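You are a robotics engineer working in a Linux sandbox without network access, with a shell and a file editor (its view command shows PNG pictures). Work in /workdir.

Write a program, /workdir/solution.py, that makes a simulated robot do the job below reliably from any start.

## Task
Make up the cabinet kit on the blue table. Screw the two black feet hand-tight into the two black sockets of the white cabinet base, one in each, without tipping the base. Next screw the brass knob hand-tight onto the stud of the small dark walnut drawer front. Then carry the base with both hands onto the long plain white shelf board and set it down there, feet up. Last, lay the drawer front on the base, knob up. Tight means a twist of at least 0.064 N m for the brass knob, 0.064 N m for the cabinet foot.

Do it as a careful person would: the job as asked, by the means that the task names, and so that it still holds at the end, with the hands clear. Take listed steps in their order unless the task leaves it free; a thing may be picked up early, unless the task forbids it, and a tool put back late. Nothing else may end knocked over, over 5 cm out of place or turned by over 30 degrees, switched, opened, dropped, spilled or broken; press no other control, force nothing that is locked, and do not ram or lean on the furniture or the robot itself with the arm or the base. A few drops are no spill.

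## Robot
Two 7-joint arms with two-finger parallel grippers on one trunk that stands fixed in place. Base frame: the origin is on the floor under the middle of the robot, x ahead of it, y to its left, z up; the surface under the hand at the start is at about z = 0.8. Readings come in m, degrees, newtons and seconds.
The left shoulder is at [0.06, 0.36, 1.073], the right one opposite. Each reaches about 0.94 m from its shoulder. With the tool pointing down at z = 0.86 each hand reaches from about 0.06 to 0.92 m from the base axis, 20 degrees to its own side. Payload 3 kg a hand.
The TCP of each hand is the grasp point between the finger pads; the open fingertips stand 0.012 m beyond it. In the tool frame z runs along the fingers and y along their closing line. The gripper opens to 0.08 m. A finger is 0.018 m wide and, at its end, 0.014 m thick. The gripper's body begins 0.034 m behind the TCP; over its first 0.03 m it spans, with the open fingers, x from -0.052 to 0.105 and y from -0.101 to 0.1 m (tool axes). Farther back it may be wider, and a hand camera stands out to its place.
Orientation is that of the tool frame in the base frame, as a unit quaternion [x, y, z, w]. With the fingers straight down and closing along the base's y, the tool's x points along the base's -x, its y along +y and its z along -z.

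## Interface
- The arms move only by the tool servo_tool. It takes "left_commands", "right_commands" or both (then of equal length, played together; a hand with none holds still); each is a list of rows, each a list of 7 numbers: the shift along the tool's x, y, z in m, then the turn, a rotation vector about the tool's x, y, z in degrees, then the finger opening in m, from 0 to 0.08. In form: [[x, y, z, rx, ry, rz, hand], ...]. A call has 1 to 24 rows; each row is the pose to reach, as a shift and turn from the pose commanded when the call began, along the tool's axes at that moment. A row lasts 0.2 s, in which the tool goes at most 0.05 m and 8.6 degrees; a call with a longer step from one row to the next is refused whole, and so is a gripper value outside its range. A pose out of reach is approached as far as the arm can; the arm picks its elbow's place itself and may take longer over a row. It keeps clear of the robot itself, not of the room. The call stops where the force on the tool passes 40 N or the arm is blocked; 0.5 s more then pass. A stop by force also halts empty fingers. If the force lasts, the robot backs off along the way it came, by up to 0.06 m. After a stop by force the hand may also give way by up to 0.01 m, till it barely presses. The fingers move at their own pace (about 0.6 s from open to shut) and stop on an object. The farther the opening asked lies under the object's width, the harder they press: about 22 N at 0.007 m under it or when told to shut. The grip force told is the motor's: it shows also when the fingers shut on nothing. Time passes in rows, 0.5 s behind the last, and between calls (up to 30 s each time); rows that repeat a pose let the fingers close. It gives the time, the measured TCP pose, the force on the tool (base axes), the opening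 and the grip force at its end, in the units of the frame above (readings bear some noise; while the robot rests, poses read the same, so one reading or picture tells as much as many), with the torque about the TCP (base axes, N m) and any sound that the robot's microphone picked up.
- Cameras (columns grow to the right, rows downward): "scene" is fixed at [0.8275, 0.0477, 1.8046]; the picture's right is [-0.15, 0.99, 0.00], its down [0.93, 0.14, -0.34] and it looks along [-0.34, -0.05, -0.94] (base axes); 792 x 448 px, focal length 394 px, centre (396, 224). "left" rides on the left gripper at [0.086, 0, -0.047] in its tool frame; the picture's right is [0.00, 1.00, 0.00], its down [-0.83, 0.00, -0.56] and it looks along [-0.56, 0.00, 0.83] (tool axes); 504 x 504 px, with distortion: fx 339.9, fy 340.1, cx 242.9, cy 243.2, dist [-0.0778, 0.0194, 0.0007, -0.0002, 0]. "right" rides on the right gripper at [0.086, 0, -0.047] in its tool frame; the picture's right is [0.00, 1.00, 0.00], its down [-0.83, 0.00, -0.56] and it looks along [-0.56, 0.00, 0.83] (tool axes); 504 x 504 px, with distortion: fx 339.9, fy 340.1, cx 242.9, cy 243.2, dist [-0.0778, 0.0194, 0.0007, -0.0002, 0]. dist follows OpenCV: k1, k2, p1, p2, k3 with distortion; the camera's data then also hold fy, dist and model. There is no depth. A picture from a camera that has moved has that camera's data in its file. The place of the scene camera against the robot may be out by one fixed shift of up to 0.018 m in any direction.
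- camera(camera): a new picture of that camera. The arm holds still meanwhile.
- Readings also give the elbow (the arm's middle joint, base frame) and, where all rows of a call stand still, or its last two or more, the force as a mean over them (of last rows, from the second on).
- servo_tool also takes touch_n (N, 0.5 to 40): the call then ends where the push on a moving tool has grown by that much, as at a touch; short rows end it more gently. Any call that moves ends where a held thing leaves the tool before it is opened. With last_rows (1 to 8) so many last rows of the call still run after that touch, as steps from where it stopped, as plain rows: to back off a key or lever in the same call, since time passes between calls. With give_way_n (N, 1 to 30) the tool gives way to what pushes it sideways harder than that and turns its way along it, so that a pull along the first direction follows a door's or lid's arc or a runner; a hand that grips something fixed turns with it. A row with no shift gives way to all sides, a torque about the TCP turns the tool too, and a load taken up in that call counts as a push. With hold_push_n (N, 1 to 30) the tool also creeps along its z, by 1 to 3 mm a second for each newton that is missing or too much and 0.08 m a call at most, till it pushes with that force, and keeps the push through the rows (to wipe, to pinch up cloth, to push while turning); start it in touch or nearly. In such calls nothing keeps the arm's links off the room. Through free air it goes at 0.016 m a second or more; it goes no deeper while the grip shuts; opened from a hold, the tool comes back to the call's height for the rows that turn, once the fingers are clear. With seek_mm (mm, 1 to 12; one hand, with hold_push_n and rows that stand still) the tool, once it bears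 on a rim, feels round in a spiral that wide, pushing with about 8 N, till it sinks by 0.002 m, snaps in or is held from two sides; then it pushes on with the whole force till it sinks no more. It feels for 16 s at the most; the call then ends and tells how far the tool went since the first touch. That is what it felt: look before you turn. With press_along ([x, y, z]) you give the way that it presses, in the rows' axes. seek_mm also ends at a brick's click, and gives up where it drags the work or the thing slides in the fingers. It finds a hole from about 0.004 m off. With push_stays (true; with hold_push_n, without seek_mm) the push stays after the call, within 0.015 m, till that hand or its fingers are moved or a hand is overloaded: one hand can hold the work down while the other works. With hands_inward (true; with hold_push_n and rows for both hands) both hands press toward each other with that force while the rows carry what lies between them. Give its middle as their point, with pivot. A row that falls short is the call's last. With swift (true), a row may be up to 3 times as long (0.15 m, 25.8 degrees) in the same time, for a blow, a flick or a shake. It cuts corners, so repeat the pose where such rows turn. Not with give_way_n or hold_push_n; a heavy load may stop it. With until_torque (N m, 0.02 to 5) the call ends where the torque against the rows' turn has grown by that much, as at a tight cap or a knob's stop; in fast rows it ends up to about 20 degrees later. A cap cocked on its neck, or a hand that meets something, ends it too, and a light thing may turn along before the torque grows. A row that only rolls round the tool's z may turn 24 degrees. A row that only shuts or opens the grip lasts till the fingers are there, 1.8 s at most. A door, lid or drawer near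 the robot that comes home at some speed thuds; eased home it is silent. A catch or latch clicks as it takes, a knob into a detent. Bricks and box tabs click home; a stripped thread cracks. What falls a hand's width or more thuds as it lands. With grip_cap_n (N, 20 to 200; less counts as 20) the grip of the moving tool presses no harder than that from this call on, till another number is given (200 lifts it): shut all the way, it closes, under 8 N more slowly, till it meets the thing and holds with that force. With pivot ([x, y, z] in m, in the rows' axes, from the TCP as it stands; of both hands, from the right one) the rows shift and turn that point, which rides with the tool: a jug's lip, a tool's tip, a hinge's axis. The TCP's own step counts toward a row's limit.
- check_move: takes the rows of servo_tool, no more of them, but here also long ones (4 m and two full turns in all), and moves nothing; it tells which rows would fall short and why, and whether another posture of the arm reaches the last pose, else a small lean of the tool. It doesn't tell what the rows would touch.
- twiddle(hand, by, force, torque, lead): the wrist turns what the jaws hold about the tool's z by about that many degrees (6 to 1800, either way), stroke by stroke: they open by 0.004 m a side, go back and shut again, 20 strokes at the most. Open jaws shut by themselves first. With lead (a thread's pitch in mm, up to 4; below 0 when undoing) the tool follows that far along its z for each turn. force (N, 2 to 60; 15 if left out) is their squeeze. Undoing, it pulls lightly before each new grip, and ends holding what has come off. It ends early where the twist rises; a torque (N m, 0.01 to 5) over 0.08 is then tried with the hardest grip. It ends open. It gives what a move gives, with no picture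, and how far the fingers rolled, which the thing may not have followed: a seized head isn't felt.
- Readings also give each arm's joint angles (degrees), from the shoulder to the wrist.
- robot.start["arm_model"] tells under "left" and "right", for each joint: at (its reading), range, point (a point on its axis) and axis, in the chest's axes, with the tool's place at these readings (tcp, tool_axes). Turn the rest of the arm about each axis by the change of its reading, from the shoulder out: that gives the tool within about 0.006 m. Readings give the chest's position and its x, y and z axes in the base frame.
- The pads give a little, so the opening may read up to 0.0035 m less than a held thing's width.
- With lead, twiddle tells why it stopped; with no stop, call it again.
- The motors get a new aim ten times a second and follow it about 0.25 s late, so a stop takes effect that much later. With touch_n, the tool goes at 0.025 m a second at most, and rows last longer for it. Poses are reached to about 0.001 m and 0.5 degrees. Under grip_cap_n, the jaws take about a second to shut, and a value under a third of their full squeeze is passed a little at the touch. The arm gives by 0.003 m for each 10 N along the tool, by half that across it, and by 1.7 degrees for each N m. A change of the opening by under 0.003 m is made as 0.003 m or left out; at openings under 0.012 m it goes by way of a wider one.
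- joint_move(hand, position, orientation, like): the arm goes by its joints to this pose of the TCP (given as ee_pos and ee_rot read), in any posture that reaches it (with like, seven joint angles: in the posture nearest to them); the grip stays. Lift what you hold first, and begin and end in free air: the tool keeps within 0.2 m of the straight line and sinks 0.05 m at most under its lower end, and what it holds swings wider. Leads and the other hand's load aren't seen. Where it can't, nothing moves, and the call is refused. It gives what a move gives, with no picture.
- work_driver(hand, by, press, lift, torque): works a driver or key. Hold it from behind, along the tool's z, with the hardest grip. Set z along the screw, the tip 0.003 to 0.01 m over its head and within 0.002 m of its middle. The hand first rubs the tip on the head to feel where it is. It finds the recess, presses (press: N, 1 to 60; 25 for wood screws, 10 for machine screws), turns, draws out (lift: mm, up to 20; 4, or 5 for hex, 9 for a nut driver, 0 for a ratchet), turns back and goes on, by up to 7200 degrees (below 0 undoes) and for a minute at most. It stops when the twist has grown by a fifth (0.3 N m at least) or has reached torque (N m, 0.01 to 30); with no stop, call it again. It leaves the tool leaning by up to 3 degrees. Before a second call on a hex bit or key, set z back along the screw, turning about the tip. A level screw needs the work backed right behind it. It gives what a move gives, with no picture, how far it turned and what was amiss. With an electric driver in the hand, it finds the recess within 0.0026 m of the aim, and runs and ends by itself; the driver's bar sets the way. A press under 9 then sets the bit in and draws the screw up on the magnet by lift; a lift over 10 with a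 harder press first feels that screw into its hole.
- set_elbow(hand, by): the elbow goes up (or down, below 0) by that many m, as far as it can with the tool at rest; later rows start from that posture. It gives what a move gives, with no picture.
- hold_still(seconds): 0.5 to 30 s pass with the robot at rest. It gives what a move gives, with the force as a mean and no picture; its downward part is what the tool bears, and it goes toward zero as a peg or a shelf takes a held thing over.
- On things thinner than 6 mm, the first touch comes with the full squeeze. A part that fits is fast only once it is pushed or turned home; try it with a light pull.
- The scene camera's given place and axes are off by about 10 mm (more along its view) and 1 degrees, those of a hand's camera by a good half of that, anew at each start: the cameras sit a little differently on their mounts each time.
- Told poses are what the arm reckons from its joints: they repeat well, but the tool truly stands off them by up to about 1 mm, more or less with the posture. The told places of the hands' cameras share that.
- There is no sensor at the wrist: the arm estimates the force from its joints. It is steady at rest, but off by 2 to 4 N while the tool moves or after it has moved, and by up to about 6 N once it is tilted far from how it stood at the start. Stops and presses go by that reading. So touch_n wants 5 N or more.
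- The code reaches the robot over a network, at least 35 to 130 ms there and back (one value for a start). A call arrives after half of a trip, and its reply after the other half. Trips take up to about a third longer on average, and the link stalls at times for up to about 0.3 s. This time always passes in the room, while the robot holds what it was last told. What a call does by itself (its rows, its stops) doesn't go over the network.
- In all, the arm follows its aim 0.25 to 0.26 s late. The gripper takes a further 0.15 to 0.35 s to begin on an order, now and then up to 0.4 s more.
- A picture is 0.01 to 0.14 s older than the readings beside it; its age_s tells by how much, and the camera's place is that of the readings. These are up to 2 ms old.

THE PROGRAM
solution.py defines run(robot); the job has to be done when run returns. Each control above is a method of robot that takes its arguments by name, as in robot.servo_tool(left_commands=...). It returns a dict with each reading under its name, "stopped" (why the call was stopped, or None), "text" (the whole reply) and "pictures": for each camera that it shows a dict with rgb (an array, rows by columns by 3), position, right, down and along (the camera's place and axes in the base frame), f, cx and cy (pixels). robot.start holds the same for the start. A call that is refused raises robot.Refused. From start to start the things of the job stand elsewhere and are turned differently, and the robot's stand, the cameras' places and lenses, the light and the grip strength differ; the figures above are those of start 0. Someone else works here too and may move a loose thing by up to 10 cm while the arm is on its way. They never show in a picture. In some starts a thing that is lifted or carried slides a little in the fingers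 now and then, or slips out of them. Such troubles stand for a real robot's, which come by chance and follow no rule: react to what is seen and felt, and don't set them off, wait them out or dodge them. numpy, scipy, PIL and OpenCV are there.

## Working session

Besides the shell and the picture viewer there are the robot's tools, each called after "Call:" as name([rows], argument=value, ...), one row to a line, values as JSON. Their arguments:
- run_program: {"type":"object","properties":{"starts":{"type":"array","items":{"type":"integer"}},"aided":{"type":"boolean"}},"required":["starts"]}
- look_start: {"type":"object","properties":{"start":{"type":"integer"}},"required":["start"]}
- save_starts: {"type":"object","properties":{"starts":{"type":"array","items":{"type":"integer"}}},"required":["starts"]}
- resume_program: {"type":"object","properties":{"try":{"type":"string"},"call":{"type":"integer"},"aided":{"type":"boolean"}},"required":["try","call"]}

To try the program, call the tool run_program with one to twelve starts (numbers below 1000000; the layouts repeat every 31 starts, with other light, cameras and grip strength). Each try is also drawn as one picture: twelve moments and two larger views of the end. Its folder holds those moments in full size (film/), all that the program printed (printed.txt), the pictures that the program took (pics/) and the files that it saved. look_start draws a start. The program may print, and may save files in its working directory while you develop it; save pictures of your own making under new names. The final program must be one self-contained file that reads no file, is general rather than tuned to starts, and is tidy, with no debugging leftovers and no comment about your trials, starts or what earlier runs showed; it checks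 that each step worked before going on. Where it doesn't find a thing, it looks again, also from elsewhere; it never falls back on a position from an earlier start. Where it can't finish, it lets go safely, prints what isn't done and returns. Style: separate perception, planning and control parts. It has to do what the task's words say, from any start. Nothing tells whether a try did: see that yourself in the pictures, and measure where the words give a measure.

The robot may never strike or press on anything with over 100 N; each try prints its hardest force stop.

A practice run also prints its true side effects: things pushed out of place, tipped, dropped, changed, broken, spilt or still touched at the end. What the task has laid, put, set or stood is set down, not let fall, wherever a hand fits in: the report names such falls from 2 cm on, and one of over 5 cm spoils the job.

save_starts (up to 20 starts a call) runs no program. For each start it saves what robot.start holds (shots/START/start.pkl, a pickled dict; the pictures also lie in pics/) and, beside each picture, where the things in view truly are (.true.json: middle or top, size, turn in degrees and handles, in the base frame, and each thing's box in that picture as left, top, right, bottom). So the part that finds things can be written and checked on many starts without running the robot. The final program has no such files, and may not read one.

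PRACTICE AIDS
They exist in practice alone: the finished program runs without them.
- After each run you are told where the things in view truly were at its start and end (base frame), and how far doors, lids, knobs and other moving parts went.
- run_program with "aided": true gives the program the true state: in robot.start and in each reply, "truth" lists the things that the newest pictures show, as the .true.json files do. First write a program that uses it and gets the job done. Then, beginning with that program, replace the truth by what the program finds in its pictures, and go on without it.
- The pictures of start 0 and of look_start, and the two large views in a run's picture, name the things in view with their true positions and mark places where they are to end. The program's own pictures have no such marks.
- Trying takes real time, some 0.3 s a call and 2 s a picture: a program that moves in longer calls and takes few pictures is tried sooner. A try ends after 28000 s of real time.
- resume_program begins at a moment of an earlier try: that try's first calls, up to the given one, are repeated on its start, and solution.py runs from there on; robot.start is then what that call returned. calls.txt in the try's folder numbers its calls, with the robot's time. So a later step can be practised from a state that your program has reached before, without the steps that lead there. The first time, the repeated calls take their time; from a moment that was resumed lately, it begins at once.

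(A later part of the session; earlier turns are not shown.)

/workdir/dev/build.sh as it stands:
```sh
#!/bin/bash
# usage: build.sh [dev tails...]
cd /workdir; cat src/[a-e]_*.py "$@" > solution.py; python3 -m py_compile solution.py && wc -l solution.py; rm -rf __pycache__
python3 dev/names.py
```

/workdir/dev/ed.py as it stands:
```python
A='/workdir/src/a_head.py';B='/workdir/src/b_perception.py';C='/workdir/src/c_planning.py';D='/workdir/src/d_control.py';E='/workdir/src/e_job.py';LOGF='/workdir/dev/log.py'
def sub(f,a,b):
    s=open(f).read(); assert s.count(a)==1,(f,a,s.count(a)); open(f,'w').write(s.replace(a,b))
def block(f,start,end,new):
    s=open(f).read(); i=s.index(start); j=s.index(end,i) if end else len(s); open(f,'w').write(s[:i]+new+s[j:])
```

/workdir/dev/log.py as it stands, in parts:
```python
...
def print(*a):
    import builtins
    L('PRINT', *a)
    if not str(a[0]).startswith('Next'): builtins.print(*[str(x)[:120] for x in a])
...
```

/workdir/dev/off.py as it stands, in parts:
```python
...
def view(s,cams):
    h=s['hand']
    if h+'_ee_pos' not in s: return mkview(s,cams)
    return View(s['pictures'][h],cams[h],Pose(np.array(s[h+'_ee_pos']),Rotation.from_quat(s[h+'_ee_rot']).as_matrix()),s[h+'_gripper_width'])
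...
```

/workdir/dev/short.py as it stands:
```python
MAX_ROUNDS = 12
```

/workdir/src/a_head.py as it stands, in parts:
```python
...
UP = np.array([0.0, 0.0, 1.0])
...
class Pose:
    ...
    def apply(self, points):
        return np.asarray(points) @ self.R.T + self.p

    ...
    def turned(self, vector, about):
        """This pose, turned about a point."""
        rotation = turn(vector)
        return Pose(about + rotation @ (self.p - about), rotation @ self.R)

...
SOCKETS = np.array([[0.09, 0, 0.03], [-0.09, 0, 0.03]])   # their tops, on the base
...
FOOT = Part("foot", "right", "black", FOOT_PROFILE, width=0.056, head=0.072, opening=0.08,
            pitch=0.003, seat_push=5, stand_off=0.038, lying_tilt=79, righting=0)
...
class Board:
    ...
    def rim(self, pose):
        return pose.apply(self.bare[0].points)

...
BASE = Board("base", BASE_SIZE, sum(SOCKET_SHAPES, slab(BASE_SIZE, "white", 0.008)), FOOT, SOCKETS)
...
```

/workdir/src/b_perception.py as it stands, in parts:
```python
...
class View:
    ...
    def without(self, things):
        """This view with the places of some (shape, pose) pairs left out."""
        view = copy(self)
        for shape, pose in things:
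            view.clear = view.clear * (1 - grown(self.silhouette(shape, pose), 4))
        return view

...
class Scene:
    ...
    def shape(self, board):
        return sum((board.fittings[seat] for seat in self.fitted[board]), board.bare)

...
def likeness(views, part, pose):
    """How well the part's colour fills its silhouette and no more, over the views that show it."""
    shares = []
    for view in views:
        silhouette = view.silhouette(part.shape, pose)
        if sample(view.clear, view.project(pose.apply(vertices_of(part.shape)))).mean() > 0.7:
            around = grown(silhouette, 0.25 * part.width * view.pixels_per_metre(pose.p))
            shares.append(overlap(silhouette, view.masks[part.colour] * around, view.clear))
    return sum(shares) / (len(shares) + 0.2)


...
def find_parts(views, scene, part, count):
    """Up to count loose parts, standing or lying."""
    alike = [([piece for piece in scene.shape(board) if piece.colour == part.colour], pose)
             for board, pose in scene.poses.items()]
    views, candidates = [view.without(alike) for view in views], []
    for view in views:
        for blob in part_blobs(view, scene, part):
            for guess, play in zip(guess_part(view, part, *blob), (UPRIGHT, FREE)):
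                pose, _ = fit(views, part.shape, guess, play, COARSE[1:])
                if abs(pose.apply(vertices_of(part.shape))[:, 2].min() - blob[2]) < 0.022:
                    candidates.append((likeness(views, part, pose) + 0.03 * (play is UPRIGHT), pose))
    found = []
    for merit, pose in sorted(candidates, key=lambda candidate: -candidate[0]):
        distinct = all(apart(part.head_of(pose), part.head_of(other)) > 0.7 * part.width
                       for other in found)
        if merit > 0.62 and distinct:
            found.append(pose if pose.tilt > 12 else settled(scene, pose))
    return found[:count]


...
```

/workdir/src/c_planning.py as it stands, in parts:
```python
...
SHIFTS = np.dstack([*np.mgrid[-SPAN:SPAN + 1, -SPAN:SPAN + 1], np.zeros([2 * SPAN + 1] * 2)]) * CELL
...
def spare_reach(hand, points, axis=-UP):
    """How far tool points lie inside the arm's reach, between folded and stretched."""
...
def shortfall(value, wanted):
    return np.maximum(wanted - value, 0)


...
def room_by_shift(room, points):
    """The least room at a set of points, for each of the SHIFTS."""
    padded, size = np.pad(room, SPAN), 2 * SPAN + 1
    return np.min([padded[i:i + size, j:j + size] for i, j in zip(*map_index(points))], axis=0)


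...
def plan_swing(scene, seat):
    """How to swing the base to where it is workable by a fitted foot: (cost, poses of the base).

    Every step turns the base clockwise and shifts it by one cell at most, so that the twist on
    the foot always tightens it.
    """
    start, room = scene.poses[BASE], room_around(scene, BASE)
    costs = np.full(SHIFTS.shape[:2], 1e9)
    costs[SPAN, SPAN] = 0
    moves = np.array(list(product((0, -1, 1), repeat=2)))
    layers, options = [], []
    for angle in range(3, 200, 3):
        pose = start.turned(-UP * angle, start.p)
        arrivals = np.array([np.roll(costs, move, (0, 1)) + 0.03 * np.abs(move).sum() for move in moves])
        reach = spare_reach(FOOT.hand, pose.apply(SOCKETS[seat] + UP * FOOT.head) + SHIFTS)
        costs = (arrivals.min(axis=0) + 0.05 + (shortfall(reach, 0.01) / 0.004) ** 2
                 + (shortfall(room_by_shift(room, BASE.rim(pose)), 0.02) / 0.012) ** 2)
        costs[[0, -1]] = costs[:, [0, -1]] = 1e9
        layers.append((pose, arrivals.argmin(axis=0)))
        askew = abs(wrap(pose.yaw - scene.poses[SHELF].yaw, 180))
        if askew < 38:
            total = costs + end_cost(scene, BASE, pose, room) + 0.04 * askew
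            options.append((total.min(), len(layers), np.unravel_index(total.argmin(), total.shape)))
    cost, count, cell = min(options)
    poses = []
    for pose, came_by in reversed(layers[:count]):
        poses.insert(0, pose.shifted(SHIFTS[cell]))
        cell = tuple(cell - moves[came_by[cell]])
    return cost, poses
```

View /workdir/dev/m.png

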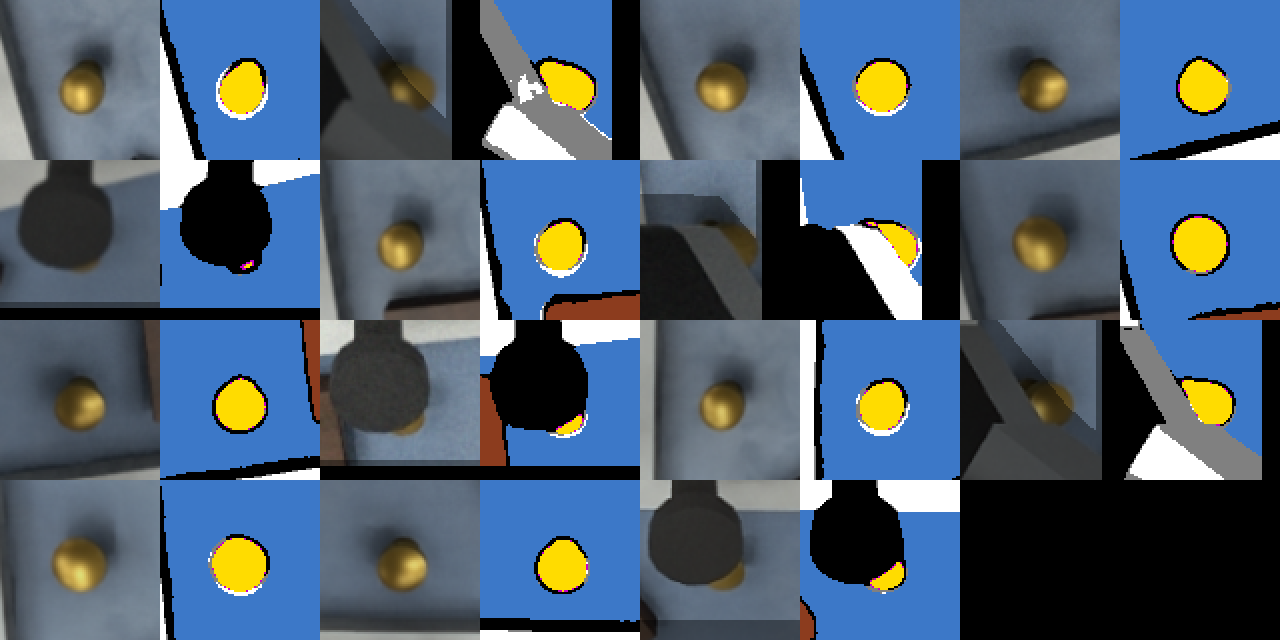

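```bash
cd /workdir/dev && python3 - <<'E'
from ed import *
sub(B,'''    alike = [([piece for piece in scene.shape(board) if piece.colour == part.colour], pose)
             for board, pose in scene.poses.items()]
    views, candidates = [view.without(alike) for view in views], []
''','''    fittings = [(scene.shape(board)[1:], pose) for board, pose in scene.poses.items()]
    views, candidates = [view.without(fittings) for view in views], []
''')
sub(B,'''    """How well the part's colour fills its silhouette and no more, over the views that show it."""
''','''    """How well the part's colour fills its silhouette and no more; one view in three may be blocked."""
''')
sub(B,'''    return sum(shares) / (len(shares) + 0.2)
''','''    shares = sorted(shares)[len(shares) // 3:]
    return sum(shares) / (len(shares) + 0.2)
''')
sub(C,'''    Every step turns the base clockwise and shifts it by one cell at most, so that the twist on
    the foot always tightens it.
''','''    Every step turns the base clockwise and shifts it by one cell at most, so that the twist on
    the foot always tightens it. Room is left for the base to lag as the foot creeps in the fingers.
''')
sub(C,'''        reach = spare_reach(FOOT.hand, pose.apply(SOCKETS[seat] + UP * FOOT.head) + SHIFTS)
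        costs = (arrivals.min(axis=0) + 0.05 + (shortfall(reach, 0.01) / 0.004) ** 2
                 + (shortfall(room_by_shift(room, BASE.rim(pose)), 0.02) / 0.012) ** 2)
''','''        head = pose.apply(SOCKETS[seat] + UP * FOOT.head)
        rims = np.vstack([BASE.rim(pose.turned(UP * lag, head)) for lag in (0, min(angle / 5, 18))])
        costs = (arrivals.min(axis=0) + 0.05
                 + (shortfall(spare_reach(FOOT.hand, head + SHIFTS), 0.01) / 0.004) ** 2
                 + (shortfall(room_by_shift(room, rims), 0.02) / 0.012) ** 2)
''')
E
./build.sh dev/log.py dev/short.py; cat t11.py lay.py | head -70; sed -n 92,114p ../runs/022_start37/log.txt | cut -c1-170
```

```text
1792 solution.py
undefined set() unused {'__matmul__', '__init__', '__post_init__'} long []
from lay import *
ims=[]
for n in range(31):
    try: sc=layout(n)
    except IndexError: print(n,'incomplete'); continue
    t=time.time(); o=[n,'W' if is_workable(sc,BASE) else 'drag!',[plan_grasp(sc,FOOT,p) is not None for p in sc.loose[FOOT]]]
    seat=max((0,1),key=lambda k:spare_reach('right',sc.seat(BASE,k).p)); sc.fitted[BASE]=[seat]; feet=sc.loose[FOOT]; R=[]
    for keep in feet:
        sc.loose[FOOT]=[keep]; c,P=plan_swing(sc,seat); room=room_around(sc,BASE); R.append((c,P,keep,min(room[map_index(BASE.rim(p))].min() for p in P)))
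    o+=[[(round(float(r[0]),1),round(float(r[3])*1000)) for r in R]]; c,P,keep,_=min(R,key=lambda r:r[0]); sc.loose[FOOT]=[keep]; b0=sc.poses[BASE]; sc.poses[BASE]=P[-1]
    o+=['turn',3*len(P),(P[-1].p-b0.p)[:2],is_workable(sc,BASE),plan_grasp(sc,FOOT,keep) is not None]
    sc.loose[FOOT]=[]; sc.fitted[BASE]=[0,1]
    if not is_workable(sc,FRONT):
        c,sh=plan_drag(sc,FRONT); pr=plan_press(sc,FRONT,sh); sc.poses[FRONT]=sc.poses[FRONT].shifted(sh); o+=['drag',round(c,1),sh[:2],pr and (pr[0],round(180-pr[1].tilt),round(roll_of(*pr))),is_workable(sc,FRONT)]
    o+=['knob',plan_grasp(sc,KNOB,sc.loose[KNOB][0]) is not None]; sc.loose[KNOB]=[]; sc.fitted[FRONT]=[0]
    d,pl=plan_carry(sc); o+=[is_workable(sc,BASE),d,(pl.p-sc.poses[SHELF].p)[:2].round(2),round(plan_shelf_place(sc.poses[SHELF],d)[0],3)]
    sc.poses[BASE]=pl; L=plan_laying(sc)
    if L:
        h,g,r=L; f=sc.poses[FRONT]; rt=plan_route(sc.relief(f),h,g,r,load_of(FRONT.bare,g.inverse()@f,0.032),pl.yaw+90); o+=[h,len(rt),round(max(p.p[2] for p in rt),3)]
    else: o+=['NOLAY']
    print(*o,round(time.time()-t,1))
from off import *
import json
def layout(n):
    T={}
    for f in glob.glob(f'/workdir/shots/{n}/pics/*.true.json'):
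        d=json.load(open(f)); d=d if isinstance(d,list) else [v for v in d.values() if isinstance(v,list)][0]
        for t in d:
            c=t.get('centre',t.get('middle'))
            if c and 'size' in t: T[(t['name'],tuple(c))]=dict(t,centre=c)
    g=lambda nm:[level_pose(t['centre'],0.8,t['yaw']) for t in T.values() if nm in t['name']]
    sc=Scene()
    off=(g('knob')[0].p-[0.65,0.2,0.8]) if g('knob') else (g('moisture')[0].p-[0.591,0.415,0.8])
    for b in BOARDS: sc.poses[b]=g(b.name)[0]
    sc.loose={FOOT:[Pose(np.array([x,-0.2,0.8])+off) for x in (0.63,0.78)],KNOB:[Pose(np.array([0.65,0.2,0.8])+off)]}
    for c,s in (((0.591,0.415),(0.12,0.06)),((0.56,0.6),(0.24,0.2)),((0.34,0.42),(0.045,0.22)),((1.15,0),(0.4,2)),((0.0,0),(0.4,2))):
        fill_map(sc.clutter,np.array([[c[0]+a*s[0]/2,c[1]+b*s[1]/2,0] for a in (-1,1) for b in (-1,1)])+off,1)
    return sc
swing 1
take right foot
  [42] t 93.3 21  l [0.4995, 0.3992, 1.0806] roll 40/38 lean 0.3 F [-0.7, -2.3, -0.6] Tz 0.01 w 0.08 r [0.6573, -0.135, 0.9565] roll 145/140 lean 0.4 F [1.3, 0.4, -1.8] T
  [43] shot 16 right
    again foot 0.56 dz -0.5 err [-0.2  0.1] 
  [44] t 96.2 11 {'touch_n': 10} r [0.6573, -0.1345, 0.9025] roll 145/140 lean 0.1 F [0.8, -0.6, -0.5] Tz 0.37 w 0.08  
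  [45] t 98.0 1  r [0.6573, -0.1346, 0.9026] roll 145/141 lean 0.2 F [0.9, -0.2, -0.7] Tz 0.4 w 0.0549  
      truth foot [0.679, -0.024, 0.869] -125.0 0
      truth knob [0.704, 0.103, 0.816] 97.0 6
      truth base [0.748, -0.082, 0.815] -41.0 0
  [46] t 103.4 24  r [0.6838, -0.027, 0.9025] roll 66/66 lean 0.3 F [0.7, -0.3, -1.4] Tz 0.53 w 0.0549  
      truth foot [0.711, -0.008, 0.869] -153.0 0
      truth knob [0.709, 0.104, 0.814] 115.0 0
      truth base [0.745, -0.091, 0.815] -68.0 0
  [47] t 106.0 9  r [0.7135, -0.0131, 0.9027] roll 38/40 lean 0.0 F [-1.8, -0.9, 3.0] Tz 0.39 w 0.0549  
tighten base 1
  [48] shot 17 right
    again base 0.86 dz -0.9 err [0.3 0.3] -0.3
    turned -21.0 Tz 0.39
wind base 1 7 5
      truth foot [0.712, -0.007, 0.869] -159.0 0
      truth base [0.736, -0.093, 0.815] -75.0 0
  [49] t 107.6 3 {'hold_push_n': 5} r [0.7135, -0.0122, 0.9027] roll 32/34 lean 0.2 F [1.5, 0.4, 5.6] Tz 0.74 w 0.0549  
```

```bash
cd /workdir/dev && cat > tz.py <<'E'
import sys,re,glob
for f in sorted(sum((glob.glob(f'/workdir/runs/{a}*/log.txt') for a in sys.argv[1:]),[])):
    o=[];on=False
    for l in open(f):
        if l.startswith('mate'): on=True;o.append('|')
        if l.startswith('release'): on=False
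        if not on: continue
        if l.startswith('tighten'): o.append('T')
        if 'hold_push_n' in l: o.append(re.search(r'Tz (\S+)',l)[1].replace('0.','.'))
        if m:=re.match(r'    turned (\S+)',l): o.append(f'({float(m[1]):.0f})')
    print(f.split('/')[-2][4:],*o)
E
python3 tz.py 021 022; python3 t11.py | cut -c1-200
```

```text
start0 | -.03 .03 .13 .0 .04 T (-0) .57 (0) | .05 -.06 .29 .09 .12 T (-0) .35 (1) .44 (6) | -.1 -.15 -.08 -.01 .05 T (3) .05 (-0) .3 (3)
start2 | -.09 -.03 -.12 .01 .04 T (0) .51 (0) .32 (6) | .0 .07 .03 -.04 .03 T (0) .35 (0) .48 (7) | -.02 -.13 .01 -.11 -.01 T (2) .02 (0) .18 (2) .19 (6)
start30 | .1 -.06 .08 .14 .23 T (-0) .49 (0) .58 (6) | .14 .13 .05 -.02 .12 T (-0) .31 (0) .33 (7) | .06 .04 .02 -.01 .22 T (4) .04 (0) .25 (1) .37 (5)
start5 | .06 .03 .02 -.01 -.02 T (0) .26 (0) .47 (3) | -.21 .0 .04 .05 .17 T (0) .06 (-0) .21 (6) | .02 .03 -.04 -.07 -.01 T (4) .05 (-0) .24 (0) .28 (2) .27 (5)
start32 | -.06 -.09 .07 -.08 .01 T (0) .57 (0) | -.09 -.19 -.11 -.03 .05 T (-0) .14 (1) .35 (7) | .02 .02 .04 -.01 .05 T (3) .17 (-0) .3 (2) .23 (6)
start34 | .09 .13 .24 .13 .28 T (0) .53 (0) .53 (7) | .09 .0 .15 .08 .19 T (-0) .36 (1) .25 (7) | .3 .17 .04 .13 .25 T (3) .25 (0) .46 (5)
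start35 | .04 -.03 .11 -.01 .17 T (0) .48 (0) .47 (5) | .23 .08 .01 .03 .13 T (0) .19 (0) .24 (6) | .02 .05 .06 .16 .13 T (2) .12 (0) .27 (5)
start37 | .22 .11 .24 .12 .27 T (1) .98 (-0) | .11 .18 .2 .16 .47 T (-0) 1.01 (0) | -.09 -.05 -.04 -.08 -.02 T (4) -.12 (0) .15 (3)
start38 | -.05 -.08 .03 .09 .12 T (0) .17 (0) .51 (6) | .05 -.06 -.03 -.02 .07 T (0) .21 (-0) .23 (6) | .02 -.03 .11 .06 .13 T (3) .17 (-0) .28 (4)
start39 | -.02 .14 .22 .14 .24 T (0) .52 (-0) .48 (6) | .12 .18 .04 .1 .15 T (0) .37 (2) .19 (7) | -.28 -.39 -.34 -.09 -.09 T (3) .04 (0) .29 (1) .17 (4)
start40 | -.16 -.13 -.15 -.14 -.06 T (0) .16 (0) .44 (5) | -.19 -.12 -.15 -.18 -.03 T (-1) .26 (1) .15 (7) | .06 .16 .18 .18 .11 T (2) .15 (0) .56 (6)
start41 | .09 -.06 .02 .08 .14 T (0) .59 (0) | -.06 -.09 -.18 .03 .12 T (1) .2 (-0) .36 (6) | -.13 -.07 -.2 -.13 -.04 T (2) -.01 (0) .14 (6)
0 W [True, True] [(1.9, 20), (1.9, 20)] turn 87 [-0.012 -0.004] True True knob True True 1 [ 0.   -0.01] 0.041 left 45 0.905 2.4
1 W [True, True] [(4.0, 12), (2.2, 20)] turn 96 [-0.048 -0.02 ] True True knob True True 1 [-0.01 -0.05] 0.041 left 46 0.905 2.4
2 W [True, True] [(4.2, 14), (2.4, 18)] turn 96 [-0.044 -0.024] True True drag 1.0 [-0.052  0.   ] ('left', 12, 45) True knob True True 1 [ 0. -0.] 0.075 left 46 0.901 4.6
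3 W [True, True] [(2.4, 20), (2.4, 20)] turn 90 [-0.008  0.028] True True knob True True 1 [ 0. -0.] 0.058 left 39 0.901 2.4
4 W [True, True] [(1.4, 20), (1.7, 20)] turn 69 [-0.028  0.004] True True knob True True 1 [ 0.   -0.03] 0.041 left 42 0.905 1.8
5 W [True, True] [(2.3, 20), (2.3, 17)] turn 93 [-0.036  0.   ] True True drag 1.4 [-0.064  0.024] ('left', 12, 45) True knob True True 1 [ 0. -0.] 0.094 left 46 0.905 1.9
6 W [True, True] [(2.5, 18), (2.3, 20)] turn 99 [-0.032  0.016] True True drag 1.3 [-0.06   0.024] ('left', 12, 45) True knob True True 1 [ 0. -0.] 0.086 left 38 0.905 1.6
7 W [True, True] [(1.8, 20), (1.9, 20)] turn 90 [-0.012  0.   ] True True knob True True 1 [ 0.   -0.03] 0.041 left 43 0.905 1.8
8 W [True, True] [(2.4, 36), (2.1, 20)] turn 90 [-0.048 -0.012] True True knob True True 1 [ 0. -0.] 0.058 left 37 0.901 2.2
9 W [True, True] [(2.1, 20), (2.1, 20)] turn 90 [-0.036 -0.004] True True knob True True 1 [ 0.01 -0.1 ] 0.043 left 46 0.901 2.2
10 W [True, True] [(1.8, 20), (1.9, 20)] turn 90 [-0.012  0.   ] True True knob True True 1 [ 0.   -0.03] 0.041 left 43 0.901 1.9
11 W [True, True] [(2.1, 20), (2.0, 20)] turn 93 [-0.048 -0.016] True True drag 0.7 [-0.036  0.004] ('left', 12, 45) True knob True True 1 [ 0. -0.] 0.089 left 45 0.905 1.8
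12 W [True, True] [(2.9, 16), (2.7, 20)] turn 108 [-0.04 -0.04] True True drag 0.9 [-0.028  0.036] ('left', 12, 45) True knob True True 1 [ 0. -0.] 0.047 left 39 0.901 1.7
13 W [True, True] [(2.1, 18), (2.1, 20)] turn 84 [-0.012 -0.008] True True knob True True 1 [-0.   -0.05] 0.044 left 43 0.905 1.9
14 W [True, True] [(3.7, 12), (2.1, 20)] turn 90 [-0.052 -0.016] True True knob True True 1 [ 0.   -0.04] 0.04 left 41 0.905 1.8
15 W [True, True] [(2.0, 18), (2.4, 17)] turn 90 [-0.012  0.   ] True True knob True True 1 [ 0. -0.] 0.082 left 42 0.905 2.2
16 W [True, True] [(2.7, 16), (2.3, 18)] turn 102 [-0.04 -0.02] True True knob True True 1 [ 0. -0.] 0.073 left 43 0.905 1.8
17 W [True, True] [(2.1, 16), (1.9, 20)] turn 90 [-0.016  0.   ] True True knob True True 1 [ 0. -0.] 0.058 left 37 0.901 1.8
18 W [True, True] [(4.2, 20), (2.3, 20)] turn 93 [-0.056 -0.028] True True knob True True 1 [ 0. -0.] 0.047 left 37 0.901 1.7
19 W [True, True] [(1.9, 20), (1.9, 20)] turn 90 [-0.008  0.   ] True True knob True True -1 [0.   0.08] 0.041 left 37 0.901 1.7
20 W [True, True] [(3.8, 20), (2.3, 20)] turn 93 [-0.056 -0.024] True True knob True True 1 [ 0. -0.] 0.047 left 37 0.901 1.8
21 W [True, True] [(2.6, 20), (2.4, 20)] turn 90 [-0.052  0.036] True True knob True True 1 [ 0. -0.] 0.047 left 38 0.901 1.8
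22 W [True, True] [(2.3, 16), (2.0, 20)] turn 84 [-0.044 -0.02 ] True True knob True True 1 [ 0. -0.] 0.047 left 38 0.901 1.9
23 W [True, True] [(2.2, 20), (2.0, 20)] turn 90 [-0.052 -0.016] True True knob True True 1 [ 0. -0.] 0.047 left 39 0.905 1.6
24 W [True, True] [(2.1, 20), (2.1, 18)] turn 84 [-0.048  0.028] True True knob True True 1 [ 0. -0.] 0.047 left 41 0.905 2.6
25 W [True, True] [(2.6, 20), (1.9, 20)] turn 72 [-0.028 -0.016] True True knob True True -1 [0.01 0.1 ] 0.043 left 34 0.901 2.1
26 W [True, True] [(3.7, 12), (2.1, 20)] turn 90 [-0.052 -0.016] True True drag 1.1 [-0.056  0.   ] ('left', 12, 45) True knob True True 1 [ 0.   -0.04] 0.04 left 39 0.905 2.5
27 W [True, True] [(3.7, 12), (2.1, 20)] turn 90 [-0.052 -0.016] True True knob True True 1 [ 0.   -0.04] 0.04 left 43 0.905 2.0
28 W [True, True] [(2.0, 20), (2.0, 20)] turn 90 [-0.024  0.   ] True True knob True True -1 [0.   0.08] 0.041 left 38 0.905 2.0
29 W [True, True] [(2.2, 20), (2.4, 20)] turn 87 [-0.016  0.044] True True knob True True 1 [ 0. -0.] 0.058 left 41 0.901 2.1
30 W [True, True] [(3.7, 12), (1.9, 20)] turn 78 [-0.028 -0.016] True True knob True True -1 [0.03 0.1 ] 0.003 left 41 0.905 1.8
```

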